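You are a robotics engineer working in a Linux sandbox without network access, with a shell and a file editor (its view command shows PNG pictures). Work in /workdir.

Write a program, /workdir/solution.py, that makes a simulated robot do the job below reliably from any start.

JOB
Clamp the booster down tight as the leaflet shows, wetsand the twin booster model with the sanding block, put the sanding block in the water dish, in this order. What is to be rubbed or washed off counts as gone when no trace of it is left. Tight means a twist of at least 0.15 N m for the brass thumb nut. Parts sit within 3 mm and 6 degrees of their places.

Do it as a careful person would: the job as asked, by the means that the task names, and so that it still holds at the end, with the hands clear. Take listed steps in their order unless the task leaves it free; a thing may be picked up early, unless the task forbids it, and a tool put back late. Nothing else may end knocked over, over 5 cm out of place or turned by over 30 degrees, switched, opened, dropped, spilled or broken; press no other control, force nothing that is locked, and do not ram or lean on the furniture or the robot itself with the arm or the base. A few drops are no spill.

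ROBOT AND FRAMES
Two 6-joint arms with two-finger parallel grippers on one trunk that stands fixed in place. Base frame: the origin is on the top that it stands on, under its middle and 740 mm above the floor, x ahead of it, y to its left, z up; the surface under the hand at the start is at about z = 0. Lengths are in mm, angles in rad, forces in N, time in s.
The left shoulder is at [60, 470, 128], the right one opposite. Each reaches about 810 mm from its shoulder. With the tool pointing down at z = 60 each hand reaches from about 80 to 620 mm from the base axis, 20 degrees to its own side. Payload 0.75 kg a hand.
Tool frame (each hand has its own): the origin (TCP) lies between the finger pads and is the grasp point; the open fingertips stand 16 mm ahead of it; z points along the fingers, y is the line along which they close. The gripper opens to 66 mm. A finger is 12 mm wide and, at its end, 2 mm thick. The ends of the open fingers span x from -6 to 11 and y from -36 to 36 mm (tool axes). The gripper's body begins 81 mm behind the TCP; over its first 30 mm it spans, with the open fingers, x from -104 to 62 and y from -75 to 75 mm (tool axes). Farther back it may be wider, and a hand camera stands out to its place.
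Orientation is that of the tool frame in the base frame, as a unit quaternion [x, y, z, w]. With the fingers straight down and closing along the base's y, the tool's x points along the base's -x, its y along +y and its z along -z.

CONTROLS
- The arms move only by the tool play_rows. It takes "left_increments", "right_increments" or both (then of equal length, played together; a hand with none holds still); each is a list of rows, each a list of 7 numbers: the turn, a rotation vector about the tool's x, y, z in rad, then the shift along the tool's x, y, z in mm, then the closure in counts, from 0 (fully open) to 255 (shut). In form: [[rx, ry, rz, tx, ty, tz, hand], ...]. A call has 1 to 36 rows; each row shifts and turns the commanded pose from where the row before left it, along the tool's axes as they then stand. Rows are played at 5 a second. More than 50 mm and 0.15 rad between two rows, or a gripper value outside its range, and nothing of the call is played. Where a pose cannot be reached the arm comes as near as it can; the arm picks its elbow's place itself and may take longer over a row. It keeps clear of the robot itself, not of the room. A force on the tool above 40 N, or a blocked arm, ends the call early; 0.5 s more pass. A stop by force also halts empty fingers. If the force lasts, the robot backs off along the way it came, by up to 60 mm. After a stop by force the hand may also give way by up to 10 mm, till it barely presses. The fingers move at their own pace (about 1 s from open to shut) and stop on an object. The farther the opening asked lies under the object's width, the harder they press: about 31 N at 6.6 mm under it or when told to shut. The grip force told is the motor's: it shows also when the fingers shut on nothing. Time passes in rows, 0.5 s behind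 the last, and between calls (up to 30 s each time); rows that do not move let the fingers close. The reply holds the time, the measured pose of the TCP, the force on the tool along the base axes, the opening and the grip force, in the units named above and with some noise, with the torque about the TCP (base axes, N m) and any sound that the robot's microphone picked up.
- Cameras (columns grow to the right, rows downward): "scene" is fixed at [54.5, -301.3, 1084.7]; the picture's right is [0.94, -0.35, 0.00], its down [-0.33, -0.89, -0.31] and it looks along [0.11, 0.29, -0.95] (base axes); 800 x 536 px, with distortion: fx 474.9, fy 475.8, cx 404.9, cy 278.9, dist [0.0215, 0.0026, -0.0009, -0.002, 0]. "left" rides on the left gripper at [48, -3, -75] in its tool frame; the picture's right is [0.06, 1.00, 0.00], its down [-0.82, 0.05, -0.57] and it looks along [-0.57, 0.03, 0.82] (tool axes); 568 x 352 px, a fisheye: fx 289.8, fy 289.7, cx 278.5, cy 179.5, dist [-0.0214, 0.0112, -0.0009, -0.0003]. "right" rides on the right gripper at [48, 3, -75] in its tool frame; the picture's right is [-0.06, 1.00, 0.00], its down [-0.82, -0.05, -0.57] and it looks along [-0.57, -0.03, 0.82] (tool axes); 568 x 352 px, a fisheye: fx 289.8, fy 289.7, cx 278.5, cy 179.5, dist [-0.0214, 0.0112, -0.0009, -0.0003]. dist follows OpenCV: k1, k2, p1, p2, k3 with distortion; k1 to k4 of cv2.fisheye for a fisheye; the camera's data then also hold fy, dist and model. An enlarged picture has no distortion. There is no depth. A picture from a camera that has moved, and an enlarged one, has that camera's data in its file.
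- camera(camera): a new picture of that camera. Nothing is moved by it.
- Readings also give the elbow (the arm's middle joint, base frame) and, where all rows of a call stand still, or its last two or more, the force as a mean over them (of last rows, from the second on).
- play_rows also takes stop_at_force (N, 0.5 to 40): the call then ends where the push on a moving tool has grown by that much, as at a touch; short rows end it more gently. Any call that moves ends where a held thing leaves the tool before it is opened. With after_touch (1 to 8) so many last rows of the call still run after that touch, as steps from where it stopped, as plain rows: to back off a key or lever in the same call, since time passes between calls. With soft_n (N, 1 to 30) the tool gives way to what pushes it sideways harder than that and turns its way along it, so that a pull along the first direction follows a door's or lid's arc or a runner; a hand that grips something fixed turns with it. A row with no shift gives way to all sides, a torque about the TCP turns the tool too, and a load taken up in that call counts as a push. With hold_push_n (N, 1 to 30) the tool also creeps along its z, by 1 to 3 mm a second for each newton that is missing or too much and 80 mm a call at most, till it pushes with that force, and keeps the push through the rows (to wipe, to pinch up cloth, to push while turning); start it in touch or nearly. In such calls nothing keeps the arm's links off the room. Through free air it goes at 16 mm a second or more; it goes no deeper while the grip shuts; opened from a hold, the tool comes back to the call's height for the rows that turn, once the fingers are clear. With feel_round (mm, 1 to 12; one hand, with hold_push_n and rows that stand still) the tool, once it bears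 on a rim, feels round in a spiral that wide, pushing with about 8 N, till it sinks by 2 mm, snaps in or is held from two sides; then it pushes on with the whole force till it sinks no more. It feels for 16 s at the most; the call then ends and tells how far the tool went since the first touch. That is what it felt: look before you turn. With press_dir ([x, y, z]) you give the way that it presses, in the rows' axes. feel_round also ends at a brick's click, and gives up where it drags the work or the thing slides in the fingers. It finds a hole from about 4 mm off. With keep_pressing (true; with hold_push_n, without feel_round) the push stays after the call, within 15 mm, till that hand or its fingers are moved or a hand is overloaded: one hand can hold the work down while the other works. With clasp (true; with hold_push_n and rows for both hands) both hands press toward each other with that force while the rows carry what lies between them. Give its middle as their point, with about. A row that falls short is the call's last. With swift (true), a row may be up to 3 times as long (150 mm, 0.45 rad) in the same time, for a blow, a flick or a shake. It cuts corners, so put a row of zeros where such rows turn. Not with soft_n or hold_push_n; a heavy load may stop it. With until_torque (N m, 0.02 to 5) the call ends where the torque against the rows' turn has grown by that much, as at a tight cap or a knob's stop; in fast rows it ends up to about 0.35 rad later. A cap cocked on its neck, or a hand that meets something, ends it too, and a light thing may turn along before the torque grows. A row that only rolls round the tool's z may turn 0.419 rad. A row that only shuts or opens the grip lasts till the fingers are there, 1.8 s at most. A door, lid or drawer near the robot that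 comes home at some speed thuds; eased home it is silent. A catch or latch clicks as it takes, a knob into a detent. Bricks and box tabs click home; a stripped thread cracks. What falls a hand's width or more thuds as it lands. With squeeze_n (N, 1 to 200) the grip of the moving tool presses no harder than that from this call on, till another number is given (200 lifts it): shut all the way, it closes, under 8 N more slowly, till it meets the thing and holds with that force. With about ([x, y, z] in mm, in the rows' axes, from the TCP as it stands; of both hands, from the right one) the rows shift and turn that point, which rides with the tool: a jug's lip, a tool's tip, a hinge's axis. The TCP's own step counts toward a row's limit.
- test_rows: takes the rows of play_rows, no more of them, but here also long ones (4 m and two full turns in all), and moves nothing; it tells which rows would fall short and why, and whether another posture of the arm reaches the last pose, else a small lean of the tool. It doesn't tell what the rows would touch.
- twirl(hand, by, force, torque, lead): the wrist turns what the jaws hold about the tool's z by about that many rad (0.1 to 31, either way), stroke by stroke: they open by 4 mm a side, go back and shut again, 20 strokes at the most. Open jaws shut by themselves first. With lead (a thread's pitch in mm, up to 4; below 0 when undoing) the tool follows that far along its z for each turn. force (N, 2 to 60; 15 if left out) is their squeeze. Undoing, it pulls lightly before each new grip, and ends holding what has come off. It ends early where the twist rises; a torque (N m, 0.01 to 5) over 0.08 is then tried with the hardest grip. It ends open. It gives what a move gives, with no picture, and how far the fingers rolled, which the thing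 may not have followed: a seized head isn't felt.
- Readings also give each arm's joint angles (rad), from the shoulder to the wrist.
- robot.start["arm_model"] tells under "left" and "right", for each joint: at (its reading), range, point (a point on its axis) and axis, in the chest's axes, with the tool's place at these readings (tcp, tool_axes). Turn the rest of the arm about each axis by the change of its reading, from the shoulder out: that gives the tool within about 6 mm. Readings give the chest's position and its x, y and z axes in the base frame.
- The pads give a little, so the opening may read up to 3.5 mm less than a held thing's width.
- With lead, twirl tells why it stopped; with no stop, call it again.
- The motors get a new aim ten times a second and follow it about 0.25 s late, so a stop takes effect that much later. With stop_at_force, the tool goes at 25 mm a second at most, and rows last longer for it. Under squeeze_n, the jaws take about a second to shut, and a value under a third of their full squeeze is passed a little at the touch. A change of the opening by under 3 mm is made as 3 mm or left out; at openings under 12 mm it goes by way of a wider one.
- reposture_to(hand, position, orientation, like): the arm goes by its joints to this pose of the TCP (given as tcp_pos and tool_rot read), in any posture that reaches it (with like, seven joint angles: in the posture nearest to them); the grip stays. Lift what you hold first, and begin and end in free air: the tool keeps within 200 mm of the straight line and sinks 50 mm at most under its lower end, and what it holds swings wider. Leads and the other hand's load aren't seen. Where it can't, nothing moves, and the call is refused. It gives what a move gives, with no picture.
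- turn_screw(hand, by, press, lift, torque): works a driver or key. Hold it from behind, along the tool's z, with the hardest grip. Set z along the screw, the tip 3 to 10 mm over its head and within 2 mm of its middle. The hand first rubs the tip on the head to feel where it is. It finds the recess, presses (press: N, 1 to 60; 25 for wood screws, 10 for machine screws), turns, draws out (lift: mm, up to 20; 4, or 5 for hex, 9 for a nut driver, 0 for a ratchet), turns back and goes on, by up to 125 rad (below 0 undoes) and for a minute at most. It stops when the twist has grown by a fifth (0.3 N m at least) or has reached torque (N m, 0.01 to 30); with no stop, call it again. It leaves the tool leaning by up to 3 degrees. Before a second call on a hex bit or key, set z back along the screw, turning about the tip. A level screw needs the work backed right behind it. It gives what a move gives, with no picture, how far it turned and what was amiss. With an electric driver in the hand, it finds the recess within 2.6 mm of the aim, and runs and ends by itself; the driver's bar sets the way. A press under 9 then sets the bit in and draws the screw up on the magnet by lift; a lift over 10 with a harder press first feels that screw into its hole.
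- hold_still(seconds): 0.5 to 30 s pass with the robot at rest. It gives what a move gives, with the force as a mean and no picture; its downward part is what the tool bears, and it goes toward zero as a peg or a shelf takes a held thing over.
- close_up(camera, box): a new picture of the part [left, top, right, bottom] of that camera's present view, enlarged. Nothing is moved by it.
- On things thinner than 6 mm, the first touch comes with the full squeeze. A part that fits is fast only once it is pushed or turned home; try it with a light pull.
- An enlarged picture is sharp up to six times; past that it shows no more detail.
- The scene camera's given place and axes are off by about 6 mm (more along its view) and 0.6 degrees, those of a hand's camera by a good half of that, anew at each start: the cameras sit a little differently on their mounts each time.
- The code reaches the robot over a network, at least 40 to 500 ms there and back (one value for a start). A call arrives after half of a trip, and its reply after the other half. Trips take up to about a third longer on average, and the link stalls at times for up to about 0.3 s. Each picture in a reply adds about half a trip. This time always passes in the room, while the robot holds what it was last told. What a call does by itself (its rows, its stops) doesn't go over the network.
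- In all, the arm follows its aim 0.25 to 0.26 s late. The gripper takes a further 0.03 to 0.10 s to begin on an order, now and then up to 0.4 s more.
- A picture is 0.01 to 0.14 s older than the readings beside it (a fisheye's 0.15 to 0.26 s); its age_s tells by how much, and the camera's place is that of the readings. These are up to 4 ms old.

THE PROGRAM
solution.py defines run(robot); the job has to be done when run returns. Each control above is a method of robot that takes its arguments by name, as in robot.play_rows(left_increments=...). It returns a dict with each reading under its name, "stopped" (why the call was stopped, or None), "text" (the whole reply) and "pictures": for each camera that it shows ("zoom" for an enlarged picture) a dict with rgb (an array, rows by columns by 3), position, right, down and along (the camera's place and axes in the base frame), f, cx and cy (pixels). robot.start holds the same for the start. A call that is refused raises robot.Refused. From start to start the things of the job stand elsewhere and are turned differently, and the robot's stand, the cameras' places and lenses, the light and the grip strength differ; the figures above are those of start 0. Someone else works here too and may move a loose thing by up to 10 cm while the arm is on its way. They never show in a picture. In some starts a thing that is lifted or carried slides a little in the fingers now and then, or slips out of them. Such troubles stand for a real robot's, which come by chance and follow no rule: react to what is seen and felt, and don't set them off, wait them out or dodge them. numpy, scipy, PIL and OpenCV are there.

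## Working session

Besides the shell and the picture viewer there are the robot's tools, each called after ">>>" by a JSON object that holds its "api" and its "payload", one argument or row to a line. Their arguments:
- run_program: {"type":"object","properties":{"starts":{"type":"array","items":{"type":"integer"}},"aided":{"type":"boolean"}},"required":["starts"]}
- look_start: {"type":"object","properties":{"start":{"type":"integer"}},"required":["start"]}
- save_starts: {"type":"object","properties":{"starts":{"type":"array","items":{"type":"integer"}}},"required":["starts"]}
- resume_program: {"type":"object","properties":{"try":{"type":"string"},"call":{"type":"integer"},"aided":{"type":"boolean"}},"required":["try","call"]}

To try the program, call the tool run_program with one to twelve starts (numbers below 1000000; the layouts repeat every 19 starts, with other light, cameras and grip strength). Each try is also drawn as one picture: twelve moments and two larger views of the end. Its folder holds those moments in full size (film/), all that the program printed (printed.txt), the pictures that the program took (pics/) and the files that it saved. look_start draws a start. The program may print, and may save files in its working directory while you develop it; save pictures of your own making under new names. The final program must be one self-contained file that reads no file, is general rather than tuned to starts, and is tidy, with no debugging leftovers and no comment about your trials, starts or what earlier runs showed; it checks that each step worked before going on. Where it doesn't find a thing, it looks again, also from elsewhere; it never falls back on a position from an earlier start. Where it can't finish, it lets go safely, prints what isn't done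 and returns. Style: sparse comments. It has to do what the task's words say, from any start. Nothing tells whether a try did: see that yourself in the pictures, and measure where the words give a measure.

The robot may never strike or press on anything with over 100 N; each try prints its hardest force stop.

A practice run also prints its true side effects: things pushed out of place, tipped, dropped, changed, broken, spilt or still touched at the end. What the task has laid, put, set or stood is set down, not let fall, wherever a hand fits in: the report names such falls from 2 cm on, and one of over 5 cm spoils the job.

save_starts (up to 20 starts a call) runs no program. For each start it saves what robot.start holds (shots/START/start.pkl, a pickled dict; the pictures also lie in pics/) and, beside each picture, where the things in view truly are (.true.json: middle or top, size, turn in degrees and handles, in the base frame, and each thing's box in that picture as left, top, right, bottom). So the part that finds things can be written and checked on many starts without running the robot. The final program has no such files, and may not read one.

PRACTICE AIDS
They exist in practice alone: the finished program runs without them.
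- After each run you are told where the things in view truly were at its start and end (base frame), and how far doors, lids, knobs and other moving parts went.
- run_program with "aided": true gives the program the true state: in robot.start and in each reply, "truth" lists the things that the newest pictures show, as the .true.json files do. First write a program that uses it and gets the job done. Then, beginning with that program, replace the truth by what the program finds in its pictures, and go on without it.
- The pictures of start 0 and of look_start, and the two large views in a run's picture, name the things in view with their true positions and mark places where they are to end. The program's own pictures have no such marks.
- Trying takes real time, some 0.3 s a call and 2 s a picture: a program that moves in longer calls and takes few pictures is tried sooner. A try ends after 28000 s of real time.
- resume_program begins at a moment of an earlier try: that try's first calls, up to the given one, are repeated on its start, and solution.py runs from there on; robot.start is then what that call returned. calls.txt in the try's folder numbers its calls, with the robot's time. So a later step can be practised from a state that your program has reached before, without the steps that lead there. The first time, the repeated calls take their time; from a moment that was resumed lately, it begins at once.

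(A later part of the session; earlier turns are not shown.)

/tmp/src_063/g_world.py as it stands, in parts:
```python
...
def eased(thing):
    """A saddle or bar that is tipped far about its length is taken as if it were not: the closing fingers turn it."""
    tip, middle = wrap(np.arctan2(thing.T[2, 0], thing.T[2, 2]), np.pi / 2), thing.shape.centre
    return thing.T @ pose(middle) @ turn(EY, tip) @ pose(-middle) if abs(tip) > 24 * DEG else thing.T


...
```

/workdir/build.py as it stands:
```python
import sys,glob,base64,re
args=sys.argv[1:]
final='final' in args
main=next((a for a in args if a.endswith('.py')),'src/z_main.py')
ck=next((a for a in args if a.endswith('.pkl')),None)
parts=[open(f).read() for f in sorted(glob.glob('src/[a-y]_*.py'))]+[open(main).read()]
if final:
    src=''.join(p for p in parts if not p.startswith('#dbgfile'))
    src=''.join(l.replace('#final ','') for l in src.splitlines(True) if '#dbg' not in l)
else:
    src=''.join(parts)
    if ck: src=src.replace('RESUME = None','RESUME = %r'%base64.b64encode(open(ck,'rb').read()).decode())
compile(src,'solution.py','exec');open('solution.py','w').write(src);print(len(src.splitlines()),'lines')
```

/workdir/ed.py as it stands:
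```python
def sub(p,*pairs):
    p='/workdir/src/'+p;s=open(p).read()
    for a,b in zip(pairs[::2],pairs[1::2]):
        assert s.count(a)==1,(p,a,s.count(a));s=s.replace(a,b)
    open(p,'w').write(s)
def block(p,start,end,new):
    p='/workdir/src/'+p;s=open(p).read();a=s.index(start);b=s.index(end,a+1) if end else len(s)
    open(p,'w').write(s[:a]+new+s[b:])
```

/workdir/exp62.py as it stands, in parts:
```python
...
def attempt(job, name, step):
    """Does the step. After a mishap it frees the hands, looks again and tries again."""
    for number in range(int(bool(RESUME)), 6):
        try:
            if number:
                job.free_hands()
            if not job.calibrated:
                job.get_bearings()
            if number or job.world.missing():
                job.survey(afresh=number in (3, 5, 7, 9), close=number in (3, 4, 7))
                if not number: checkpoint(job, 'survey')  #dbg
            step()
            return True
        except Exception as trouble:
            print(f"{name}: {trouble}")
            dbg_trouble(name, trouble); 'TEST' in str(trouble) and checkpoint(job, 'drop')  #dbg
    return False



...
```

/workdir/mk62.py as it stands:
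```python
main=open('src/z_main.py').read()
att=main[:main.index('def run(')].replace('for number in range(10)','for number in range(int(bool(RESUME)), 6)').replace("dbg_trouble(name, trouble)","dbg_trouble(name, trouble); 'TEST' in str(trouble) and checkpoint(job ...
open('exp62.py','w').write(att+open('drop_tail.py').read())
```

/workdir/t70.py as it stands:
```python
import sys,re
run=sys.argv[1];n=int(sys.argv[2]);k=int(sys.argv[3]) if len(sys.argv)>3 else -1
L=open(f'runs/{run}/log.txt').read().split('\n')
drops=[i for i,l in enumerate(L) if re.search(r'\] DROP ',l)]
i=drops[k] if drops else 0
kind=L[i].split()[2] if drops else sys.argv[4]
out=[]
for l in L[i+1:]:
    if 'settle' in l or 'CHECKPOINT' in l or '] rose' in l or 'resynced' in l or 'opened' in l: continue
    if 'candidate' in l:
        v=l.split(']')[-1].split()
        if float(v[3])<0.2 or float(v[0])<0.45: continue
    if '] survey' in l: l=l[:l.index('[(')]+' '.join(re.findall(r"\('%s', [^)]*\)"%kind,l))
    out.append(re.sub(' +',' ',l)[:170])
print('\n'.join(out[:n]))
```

>>> {"api": "run_program", "payload": {
  "starts": [448,449]
}}

```text
start 448: the program ran to its end; ended at 1859 s after 880 calls; force stops 0; side effects: none; picture: runs/063_start448/film.png
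truly, at the start (base frame, mm): cradle plate middle [308.0, -132.0, 52.0], turned -90.0 degrees; twin booster model middle [421.0, 119.0, 24.0], turned -90.0 degrees; blue saddle middle [292.0, 42.0, 19.0], turned -91.0 degrees; blue saddle middle [162.0, -16.0, 15.0], turned -67.0 degrees; blue saddle middle [184.0, 102.0, 17.0], turned 70.0 degrees; orange clamp bar middle [170.0, 226.0, 15.0], turned 143.0 degrees; orange clamp bar middle [289.0, 238.0, 19.0], turned 120.0 degrees; brass thumb nut middle [488.0, -230.0, 16.0], turned 103.0 degrees; brass thumb nut middle [459.0, -455.0, 16.0], turned -97.0 degrees; sanding block middle [319.0, -319.0, 20.0], turned -4.0 degrees; wet dish top [100.0, -243.0, 5.0], turned -147.0 degrees; sanding board middle [358.0, -132.0, 4.0], turned -90.0 degrees; cradle leaflet middle [643.0, -175.0, 133.0], turned -90.0 degrees; water dish middle [100.0, -243.0, 16.0], turned -147.0 degrees; folded blue t-shirt middle [387.0, 440.0, 31.0], turned -89.0 degrees; folded blue t-shirt middle [397.0, 445.0, 10.0], turned -91.0 degrees
truly, at the end (base frame, mm): cradle plate middle [308.0, -132.0, 52.0], turned -90.0 degrees; twin booster model middle [308.0, -134.0, 53.0], turned -90.0 degrees; blue saddle middle [308.0, -132.0, 34.0], turned -90.0 degrees; blue saddle middle [309.0, -226.0, 34.0], turned -90.0 degrees; blue saddle middle [307.0, -38.0, 34.0], turned -90.0 degrees; orange clamp bar middle [307.0, -39.0, 70.0], turned -89.0 degrees; orange clamp bar middle [308.0, -226.0, 70.0], turned 90.0 degrees; brass thumb nut middle [308.0, -226.0, 88.0], turned 94.0 degrees; brass thumb nut middle [307.0, -38.0, 88.0], turned -76.0 degrees; sanding block middle [100.0, -245.0, 17.0], turned 113.0 degrees; wet dish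 top [100.0, -243.0, 5.0], turned -147.0 degrees; folded blue t-shirt middle [387.0, 440.0, 31.0], turned -89.0 degrees; folded blue t-shirt middle [397.0, 445.0, 10.0], turned -91.0 degrees; water dish middle [100.0, -243.0, 16.0], turned -147.0 degrees; sanding board middle [358.0, -132.0, 4.0], turned -90.0 degrees
fitting a saddle: the left camera does not find the plate

start 449: the program ran to its end; ended at 2143 s after 1114 calls; force stops 0; side effects: none; picture: runs/063_start449/film.png
truly, at the start (base frame, mm): cradle plate middle [274.0, -123.0, 51.0], turned 168.0 degrees; twin booster model middle [425.0, 200.0, 24.0], turned -90.0 degrees; blue saddle middle [324.0, 42.0, 19.0], turned -100.0 degrees; blue saddle middle [136.0, 120.0, 11.0], turned -151.0 degrees; blue saddle middle [297.0, 305.0, 19.0], turned -72.0 degrees; orange clamp bar middle [228.0, 342.0, 15.0], turned 2.0 degrees; orange clamp bar middle [44.0, 231.0, 11.0], turned -149.0 degrees; brass thumb nut middle [457.0, -104.0, 16.0], turned -19.0 degrees; brass thumb nut middle [417.0, -379.0, 16.0], turned 78.0 degrees; sanding block middle [325.0, -245.0, 20.0], turned -175.0 degrees; wet dish top [256.0, -368.0, 13.0], turned -173.0 degrees; sanding board middle [360.0, -50.0, 4.0], turned -90.0 degrees; water dish middle [256.0, -368.0, 24.0], turned -173.0 degrees; cradle leaflet middle [635.0, -50.0, 133.0], turned -90.0 degrees; folded blue t-shirt middle [387.0, 540.0, 31.0], turned -89.0 degrees; folded blue t-shirt middle [397.0, 544.0, 10.0], turned -91.0 degrees
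truly, at the end (base frame, mm): cradle plate middle [273.0, -122.0, 51.0], turned 168.0 degrees; twin booster model middle [271.0, -121.0, 52.0], turned 168.0 degrees; blue saddle middle [273.0, -121.0, 33.0], turned 168.0 degrees; blue saddle middle [365.0, -141.0, 34.0], turned -12.0 degrees; blue saddle middle [181.0, -101.0, 32.0], turned 168.0 degrees; orange clamp bar middle [181.0, -101.0, 68.0], turned 168.0 degrees; orange clamp bar middle [364.0, -142.0, 70.0], turned 165.0 degrees; brass thumb nut middle [364.0, -142.0, 88.0], turned -106.0 degrees; brass thumb nut middle [181.0, -101.0, 86.0], turned 169.0 degrees; sanding block middle [256.0, -365.0, 25.0], turned 139.0 degrees; wet dish top [256.0, -368.0, 13.0], turned -173.0 degrees; folded blue t-shirt middle [387.0, 540.0, 31.0], turned -89.0 degrees; water dish middle [256.0, -368.0, 24.0], turned -173.0 degrees; folded blue t-shirt middle [397.0, 544.0, 10.0], turned -91.0 degrees
fitting a saddle: the right arm did not get there (stopped in row 3 (right hand): the held thing left the tool; the commanded pose is now the measured one)
fitting a booster: the booster does not go down to its seat
fitting a nut: the right arm did not get there (stopped in row 5 (right hand): the held thing left the tool; the commanded pose is now the measured one)
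```

```bash
cd /workdir; cat t65.py; grep -n "MISHAP" -B12 runs/063_start448/log.txt | cut -c1-200 | head -50; echo; grep -n "booster does not go down" -B16 runs/063_start449/log.txt | cut -c1-220
```

```text
from dev import *
import sys,glob,re
ENDS={412:(310,0,90),413:(271,-63,30),414:(296,-71,90),415:(285,-70,167),416:(310,-50,90),417:(310,-49,-90),418:(323,-135,0),419:(273,-151,0),420:(260,0,90),421:(313,-119,-172),422:(251,-14,23),423:(293,-63,90)}
rows=[]
for s in map(int,sys.argv[2:]):
    d=f'runs/{sys.argv[1]}_start{s}'
    ns=sorted(int(os.path.basename(f).split('_')[0]) for f in glob.glob(d+'/pics/*_zoom.png'))
    tr=[n for n in ns if n+1 in ns and n+2 in ns and n-1 not in ns and n+3 not in ns and n>500]
    x,y,a=ENDS[s]
    out=[];info=[]
    for n in (tr[-2] if len(tr)>1 else tr[-1],tr[-1]):
        vs=[View(loadpic(f'{d}/pics/{n+k:03d}_zoom.png')) for k in range(3)]
        th=Thing('booster',pose((x,y,BOARD_TOP+BOOSTER_SEAT),rot(EZ*a*DEG)),30.0)
        fits=[]
        for dz in (0,-8,8):
            st=sweep(vs[0],th.shape,turned(moved(th.T,dz*EZ),8,2),30)
            fits.append(best_fit(vs[0],th.shape,st,belief((10,10,8),(5,5,6))))
        fit=max(fits,key=lambda f:f.score)
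        T=by_seams(vs[0],fit.T)
        strips=[]
        for V_ in vs[1:]:
            g,seen=unrolled(V_,tube_tops(T,np.arange(-75*3,80*3)/3,np.arange(-33,34)/3/TUBE_R))
            strips.append([cv2.GaussianBlur(q,(0,0),1.2)-cv2.blur(cv2.GaussianBlur(q,(0,0),1.2),(45,1)) for q in g])
        out.append(np.clip(128+np.vstack(list(np.mean(strips,0)))*1800,0,255).astype(np.uint8)); info.append((n,round(fit.score,2)))
    print(s,tr,info)
    im=cv2.resize(np.hstack(out),None,fx=1.5,fy=1.5); cv2.putText(im,str(s),(2,14),0,0.5,255,1)
    rows.append(np.pad(im,((0,5),(0,0))))
cv2.imwrite('v/m.png',np.vstack(rows))
grep: runs/063_start448/log.txt: No such file or directory
grep: runs/063_start449/log.txt: No such file or directory
```

View /workdir/runs/063_start449/film.png

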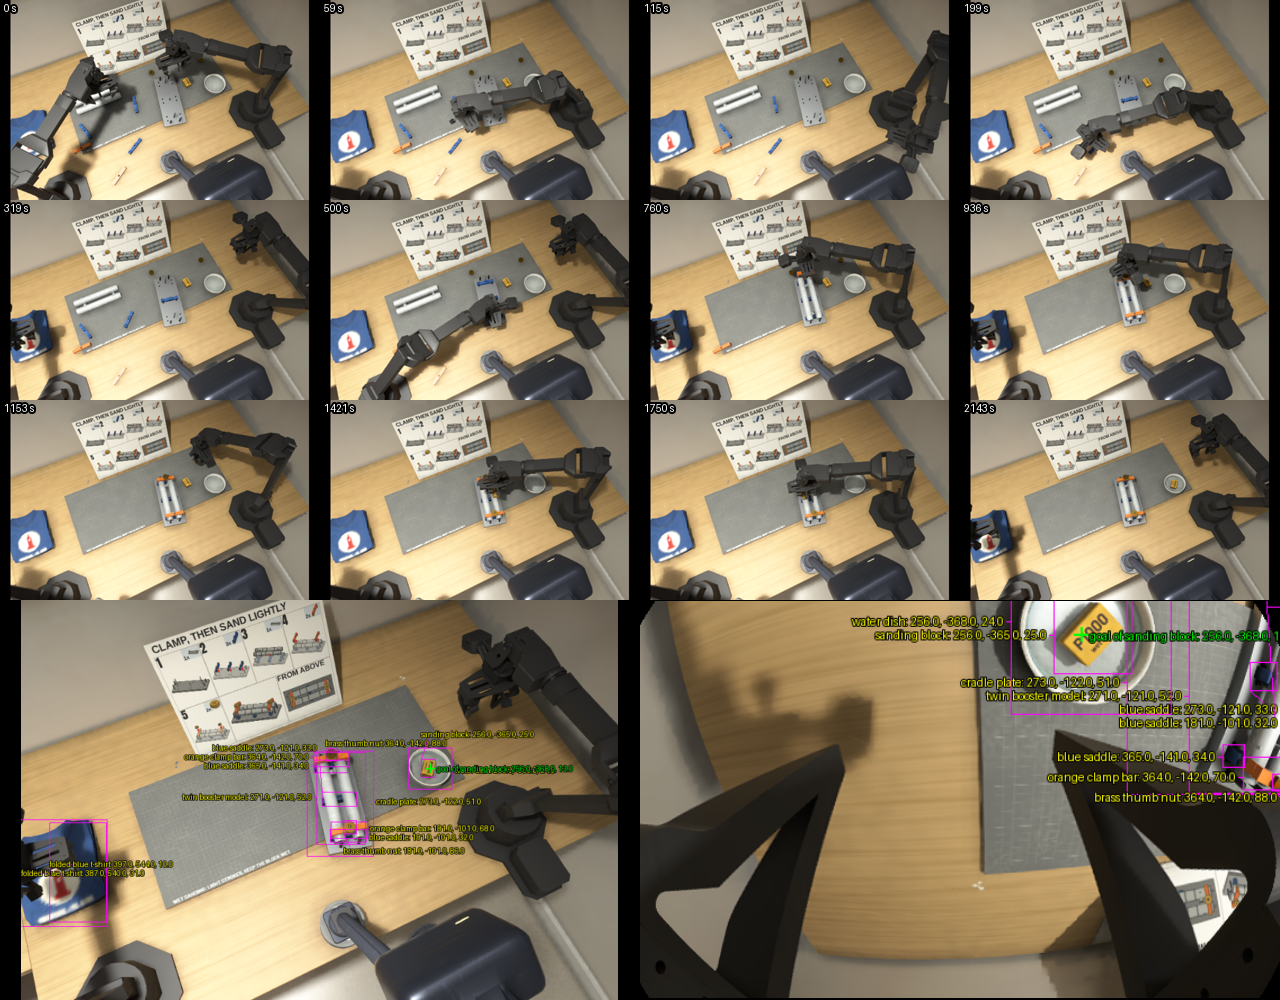

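```bash
cd /workdir; ls -l --time-style=full-iso runs/063_start448 runs/063_start449 | cut -c30-120; ls -l --time-style=full-iso runs/063_start448/pics | sed -n '2p;$p'; sed -i 's/^ENDS={/ENDS={448:(308,-134,-90),449:(271,-121,168),/' t65.py && timeout 500 python t65.py 063 448 449
```

```text
421 1970-01-01 00:00:00.000000000 +0000 calls.txt
096 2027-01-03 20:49:40.364066731 +0000 film
974 1970-01-01 00:00:00.000000000 +0000 film.png
288 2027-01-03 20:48:37.985051258 +0000 pics
 58 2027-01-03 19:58:01.131936010 +0000 printed.txt
382 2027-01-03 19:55:56.282487194 +0000 solution.py



864 1970-01-01 00:00:00.000000000 +0000 calls.txt
096 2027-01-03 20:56:39.292084400 +0000 film
685 1970-01-01 00:00:00.000000000 +0000 film.png
288 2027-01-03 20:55:32.176849761 +0000 pics
369 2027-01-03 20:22:15.472031937 +0000 printed.txt
382 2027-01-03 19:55:56.408589044 +0000 solution.py
-rw-r--r-- 1 agent agent    272 1970-01-01 00:00:00.000000000 +0000 000_left.json
-rw-r--r-- 1 agent agent 348077 1970-01-01 00:00:00.000000000 +0000 934_zoom.png
[0] seams 1 -0.4 9.6 next 5.1
[0] seams 1 2.4 15.4 next 6.3
448 [665, 932] [(665, np.float64(0.54)), (932, np.float64(0.52))]
[0] seams 1 -0.8 11.3 next 4.9
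[0] seams 1 -1.0 16.2 next 7.4
449 [870, 1164] [(870, np.float64(0.44)), (1164, np.float64(0.47))]
```

View /workdir/v/m.png

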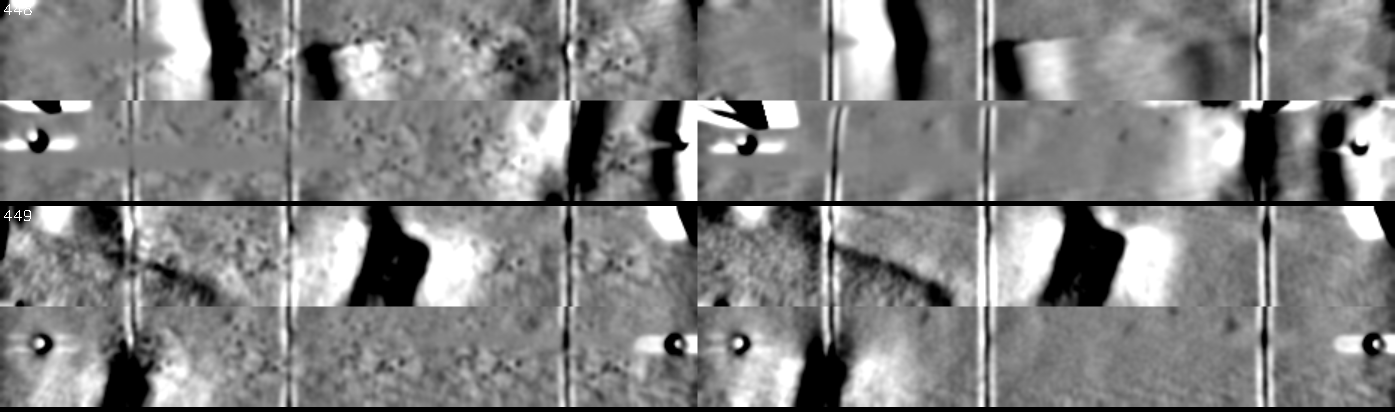

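```bash
cd /workdir && python mk62.py && sed -i 's/range(int(bool(RESUME)), 6)/range(int(bool(RESUME)), 2)/' exp62.py && python build.py exp62.py runs/059_start408/ck_383.pkl
```

```text
2390 lines
```

>>> {"api": "resume_program", "payload": {
  "try": "059_start408",
  "call": 383
}}

```text
start 408: the program ran to its end; ended at 810 s after 45 calls; force stops 0; side effects: cr saddle2 is still touched; picture: runs/064_start408/film.png
truly, at the start (base frame, mm): cradle plate middle [317.0, -89.0, 52.0], turned 151.0 degrees; twin booster model middle [425.0, 200.0, 24.0], turned -90.0 degrees; blue saddle middle [119.0, 130.0, 11.0], turned -24.0 degrees; blue saddle middle [315.0, 175.0, 19.0], turned 101.0 degrees; blue saddle middle [289.0, 341.0, 19.0], turned 93.0 degrees; orange clamp bar middle [185.0, 218.0, 15.0], turned 160.0 degrees; orange clamp bar middle [199.0, 323.0, 15.0], turned 37.0 degrees; brass thumb nut middle [440.0, -264.0, 16.0], turned -71.0 degrees; brass thumb nut middle [373.0, -365.0, 16.0], turned -24.0 degrees; sanding block middle [137.0, -261.0, 12.0], turned 23.0 degrees; wet dish top [254.0, -364.0, 13.0], turned -76.0 degrees; sanding board middle [360.0, -50.0, 4.0], turned -90.0 degrees; cradle leaflet middle [635.0, -69.0, 133.0], turned -89.0 degrees; water dish middle [254.0, -364.0, 24.0], turned -76.0 degrees; folded blue t-shirt middle [387.0, 540.0, 31.0], turned -89.0 degrees; folded blue t-shirt middle [397.0, 545.0, 10.0], turned -91.0 degrees
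truly, at the end (base frame, mm): cradle plate middle [317.0, -89.0, 52.0], turned 151.0 degrees; twin booster model middle [425.0, 200.0, 24.0], turned -90.0 degrees; blue saddle middle [399.0, -135.0, 35.0], turned -30.0 degrees; blue saddle middle [317.0, -88.0, 35.0], turned -30.0 degrees; blue saddle middle [252.0, -14.0, 80.0], turned -57.0 degrees; orange clamp bar middle [185.0, 218.0, 15.0], turned 160.0 degrees; orange clamp bar middle [199.0, 323.0, 15.0], turned 37.0 degrees; brass thumb nut middle [440.0, -264.0, 16.0], turned -71.0 degrees; brass thumb nut middle [373.0, -365.0, 16.0], turned -24.0 degrees; sanding block middle [137.0, -261.0, 12.0], turned 23.0 degrees; wet dish top [254.0, -364.0, 13.0], turned -76.0 degrees; sanding board middle [360.0, -50.0, 4.0], turned -90.0 degrees; water dish middle [254.0, -364.0, 24.0], turned -76.0 degrees; cradle leaflet middle [635.0, -69.0, 133.0], turned -89.0 degrees
fitting a saddle: the saddle sits askew in the fingers
FAILED fitting a saddle
```

```bash
cd /workdir && cp /tmp/final_063.py solution.py; r=$(ls runs | grep start408 | tail -1); echo $r; python t70.py $r 30 -1 saddle
```

```text
064_start408
[404] survey 0 ('saddle', [320.0, -86.0, 34.0], 1.0) ('saddle', [402.0, -133.0, 37.0], 1.0) ('saddle', [258.0, -13.0, 29.0], 0.48)
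[410] fit saddle 0.73/0.98 [250.2 -5.5 30.7] ypr[120.7 -62.4 0.8] moved [-2.9 0. 6.6]
[410] meeting saddle left 10 10 [ 0. 33.1 20.3] 8.8 [320 120 185] 0 [[0.7, -0.0, 1.9, 0.8, 0.9, 0.3], [1.1, 0.5, 1.2, 0.5, 0.8, -2.4], [0.5, -0.2, 1.9, 0.8, 1.2, 0.4], [1
[419] fit saddle 0.74/1.00 [249.9 -4.3 29.5] ypr[121.8 -62. -0. ] moved [ 0.3 0.2 -6.1]
[421] fit saddle 0.74/1.00 [250. -4.2 29.5] ypr[121.7 -61.6 0.1] moved [ 0.7 -0.9 -4.8]
[424] l {'stop_at_force': 12} at [259.2 -8.6 46.5] f [-2.0, 4.0, 0.7] gap 37.0 
[425] l {'squeeze_n': 200} at [259.3 -8.6 46.4] f [-0.4, 0.5, 1.5] gap 24.0 
[425] shut 24.0 24.7 [ 0.2 0.7 -0.4]
[428] fit saddle 0.34/0.96 hold [ 2. 0.4 -4. 0.1 7.6 -1.5]
[428] MISHAP fitting a saddle Mishap('the saddle sits askew in the fingers') 
[428] STEP 2 fitting a saddle FAILED
[428] END t 809.6 cpu 8
```

```bash
cd /workdir && python - <<'E'
from ed import sub
sub('g_world.py','is taken as if it were not: the closing fingers turn it."""','counts as lying flat, so that it is gripped from above."""')
E
sed -i 's/range(int(bool(RESUME)), 2)/range(int(bool(RESUME)), 3)/' exp62.py && python build.py exp62.py runs/059_start408/ck_383.pkl
```

```text
2390 lines
```

>>> {"api": "resume_program", "payload": {
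  "try": "059_start408",
  "call": 383
}}

```text
start 408: the program ran to its end; ended at 1018 s after 150 calls; force stops 0; side effects: none; picture: runs/065_start408/film.png
truly, at the start (base frame, mm): cradle plate middle [317.0, -89.0, 52.0], turned 151.0 degrees; twin booster model middle [425.0, 200.0, 24.0], turned -90.0 degrees; blue saddle middle [119.0, 130.0, 11.0], turned -24.0 degrees; blue saddle middle [315.0, 175.0, 19.0], turned 101.0 degrees; blue saddle middle [289.0, 341.0, 19.0], turned 93.0 degrees; orange clamp bar middle [185.0, 218.0, 15.0], turned 160.0 degrees; orange clamp bar middle [199.0, 323.0, 15.0], turned 37.0 degrees; brass thumb nut middle [440.0, -264.0, 16.0], turned -71.0 degrees; brass thumb nut middle [373.0, -365.0, 16.0], turned -24.0 degrees; sanding block middle [137.0, -261.0, 12.0], turned 23.0 degrees; wet dish top [254.0, -364.0, 13.0], turned -76.0 degrees; sanding board middle [360.0, -50.0, 4.0], turned -90.0 degrees; cradle leaflet middle [635.0, -69.0, 133.0], turned -89.0 degrees; water dish middle [254.0, -364.0, 24.0], turned -76.0 degrees; folded blue t-shirt middle [387.0, 540.0, 31.0], turned -89.0 degrees; folded blue t-shirt middle [397.0, 545.0, 10.0], turned -91.0 degrees
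truly, at the end (base frame, mm): cradle plate middle [317.0, -89.0, 52.0], turned 151.0 degrees; twin booster model middle [425.0, 200.0, 24.0], turned -90.0 degrees; blue saddle middle [399.0, -135.0, 35.0], turned -30.0 degrees; blue saddle middle [317.0, -88.0, 35.0], turned -30.0 degrees; blue saddle middle [235.0, -43.0, 35.0], turned -30.0 degrees; orange clamp bar middle [185.0, 218.0, 15.0], turned 160.0 degrees; brass thumb nut middle [440.0, -264.0, 16.0], turned -71.0 degrees; brass thumb nut middle [373.0, -365.0, 16.0], turned -24.0 degrees; sanding block middle [137.0, -261.0, 12.0], turned 23.0 degrees; wet dish top [254.0, -364.0, 13.0], turned -76.0 degrees; sanding board middle [360.0, -50.0, 4.0], turned -90.0 degrees; water dish middle [254.0, -364.0, 24.0], turned -76.0 degrees; cradle leaflet middle [635.0, -69.0, 133.0], turned -89.0 degrees
fitting a saddle: the saddle sits askew in the fingers
```

```bash
cd /workdir && python build.py final && python lint.py; r=$(ls runs | grep start408 | tail -1); echo $r; python t70.py $r 45 -1 saddle
```

```text
2255 lines
unused def run
undefined set()
long []
blank [] []
dbg []
065_start408
[404] survey 0 ('saddle', [320.0, -86.0, 34.0], 1.0) ('saddle', [402.0, -133.0, 37.0], 1.0) ('saddle', [258.0, -13.0, 29.0], 0.47)
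[410] fit saddle 0.74/0.98 [250.3 -5.6 30.6] ypr[120.9 -62.4 0.5] moved [-2.7 -0.2 6.2]
[410] meeting saddle left 10 10 [ 0. 33.1 20.3] 8.9 [320 120 185] 0 [[0.7, -0.0, 1.9, 0.8, 0.9, 0.3], [1.1, 0.5, 1.2, 0.5, 0.8, -2.4], [0.5, -0.2, 1.9, 0.8, 1.2, 0.4], [1
[419] fit saddle 0.77/1.00 [250. -4.3 29.3] ypr[121.7 -62. 0.1] moved [ 0.3 0.3 -6.2]
[421] fit saddle 0.74/1.00 [249.9 -4.3 29.5] ypr[121.6 -61.8 0.2] moved [ 0.5 -1. -4.7]
[424] l {'stop_at_force': 12} at [258.4 -9. 47.8] f [0.0, 0.3, 2.0] gap 37.0 
[425] l {'squeeze_n': 200} at [259. -8.9 46.7] f [-1.2, 1.7, 4.6] gap 24.2 
[425] shut 24.2 24.9 [-0.1 0.5 0. ]
[428] fit saddle 0.34/0.91 hold [ 0.8 1.3 1.3 0.5 1.9 -0.7]
[428] MISHAP fitting a saddle Mishap('the saddle sits askew in the fingers') 
[436] fit saddle 0.34/0.91 hold [ 0.7 1.3 1.4 0.5 0.9 -0.5]
[438] l {'hold_push_n': 3} at [314.5 49. 30.9] f [-1.3, 1.3, 3.3] gap 24.2 
[438] set down, above by 0.9377794356672631
[450] fit plate 0.71/0.72 [320.4 -86.1 8.1] ypr[150.7 0.1 -0.2] moved [ 0.3 0.5 -1.9]
[450] meeting saddle left 10 10 [ 0. -33.1 20.3] 7.0 [260 120 185] 20 [[1.0, -0.3, 2.2, 0.4, 0.5, -2.3], [1.0, 0.7, 0.9, 0.6, 1.1, 0.7], [0.9, -0.6, 2.2, 0.4, 0.8, -2.3],
[458] fit saddle 0.80/0.98 [309.5 55.7 15. ] ypr[-152. -88.4 -117.6] moved [ 0. -3.8 -3.6]
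[460] fit saddle 0.79/0.98 [309.4 55.6 14.7] ypr[157.1 -89.1 -66.6] moved [-0.2 -0.1 -0.3]
[464] l {'stop_at_force': 12} at [303.6 45.6 28.8] f [0.4, 0.3, 1.8] gap 37.2 
[465] l {'squeeze_n': 200} at [303.6 45.5 28.6] f [0.0, 0.1, 5.4] gap 20.8 
[465] shut 20.8 25.0 [-0.9 0.4 1.3]
[468] fit saddle 0.80/0.85 hold [-0.3 0.2 1.3 -0.2 0.6 -0.3]
[473] fit saddle 0.76/0.85 hold [-0.4 0.2 1.6 -0.3 0.3 -0.2]
[478] fit saddle 0.86/0.61 [262.8 124.6 175.9] ypr[ 95.3 -44.7 0.2] moved [ 2.5 -1.5 0.1]
[480] fit saddle 0.88/0.53 [262.9 124.7 175.7] ypr[ 95.2 -44.9 0.7] moved [ 0. 0.1 -0.2]
[481] r {'stop_at_force': 15} at [302.7 103.2 204.3] f [-4.2, -6.3, -1.4] gap 30.0 
[481] taker [ 1.5 0.2 3.4 0.3 -0.4 -0.3]
[482] r {'stop_at_force': 15} at [297.8 113.5 189.8] f [-3.8, -6.1, -0.1] gap 30.0 
[482] taker [ 0.5 -0.2 0.1 0.1 0.1 -0.3]
[483] r {'squeeze_n': 200} at [298.9 114.5 189.1] f [-5.7, -9.7, -0.4] gap 13.2 
[483] taken 13.2 [-5.7, -9.7, -0.4] 20.8 [0.0, 0.7, 0.9]
[489] fit saddle 0.82/0.52 hold [ 1.9 -0.1 -0.9 -0.6 0.4 -0.5]
[493] fit saddle 0.91/0.52 hold [ 1.8 -0.1 -0.9 -0.7 0.3 -0.5]
[495] r {'hold_push_n': 3} at [283.2 75.5 28.4] f [3.9, 6.5, 6.6] gap 13.2 
[495] set down, above by 1.146187585046576
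[499] direct saddle left 0 2.353004964843737
[507] fit saddle 0.88/1.00 [256.6 102.2 7.5] ypr[45.6 -0.4 0.3] moved [-2. 2.4 -1.6]
[509] fit saddle 0.87/1.00 [256.5 102.3 7.9] ypr[45.6 -0.3 0.2] moved [ 0.1 0. -0.1]
[512] l {'stop_at_force': 12} at [258.1 99.1 30.1] f [0.2, -0.2, 2.5] gap 29.8 
[513] l {'squeeze_n': 200} at [257.8 99.8 29.4] f [0.9, -1.7, 6.3] gap 13.6 
[513] shut 13.6 25.2 [-0.9 -0.2 0.4]
[516] fit saddle 0.74/0.85 hold [ 0.2 0.1 0.7 0.1 0.2 -0.1]
[520] fit saddle 0.80/0.85 hold [ 0.2 0.1 0.6 -0.1 0.3 -0.1]
[520] fit plate 0.76/0.22 [320.7 -85.6 9.3] ypr[151.2 -0.3 0.6] moved [0.3 0.5 1.3]
[522] fit saddle 0.83/0.85 hold [ 0.2 0.1 0.6 -0. 0.2 -0.1]
[522] fit plate 0.79/0.24 [320.8 -84.6 7.6] ypr[151.1 -0.2 -0.1] moved [ 0.1 1. -1.7]
```

```bash
cd /workdir && cp solution.py /tmp/final_066.py && cp solution.py final_066.txt && rm -rf /tmp/src_066 && cp -r src /tmp/src_066 && diff /tmp/final_063.py solution.py; grep -n "open(\|pickle\|truth\|dbg" solution.py | grep -v "\.open(\|def open" ; df -h /workdir | tail -1
```

```text
1089c1089
<     """A saddle or bar that is tipped far about its length is taken as if it were not: the closing fingers turn it."""
---
>     """A saddle or bar that is tipped far about its length counts as lying flat, so that it is gripped from above."""
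/dev/vda        252G  4.6G   77G   6% /
```

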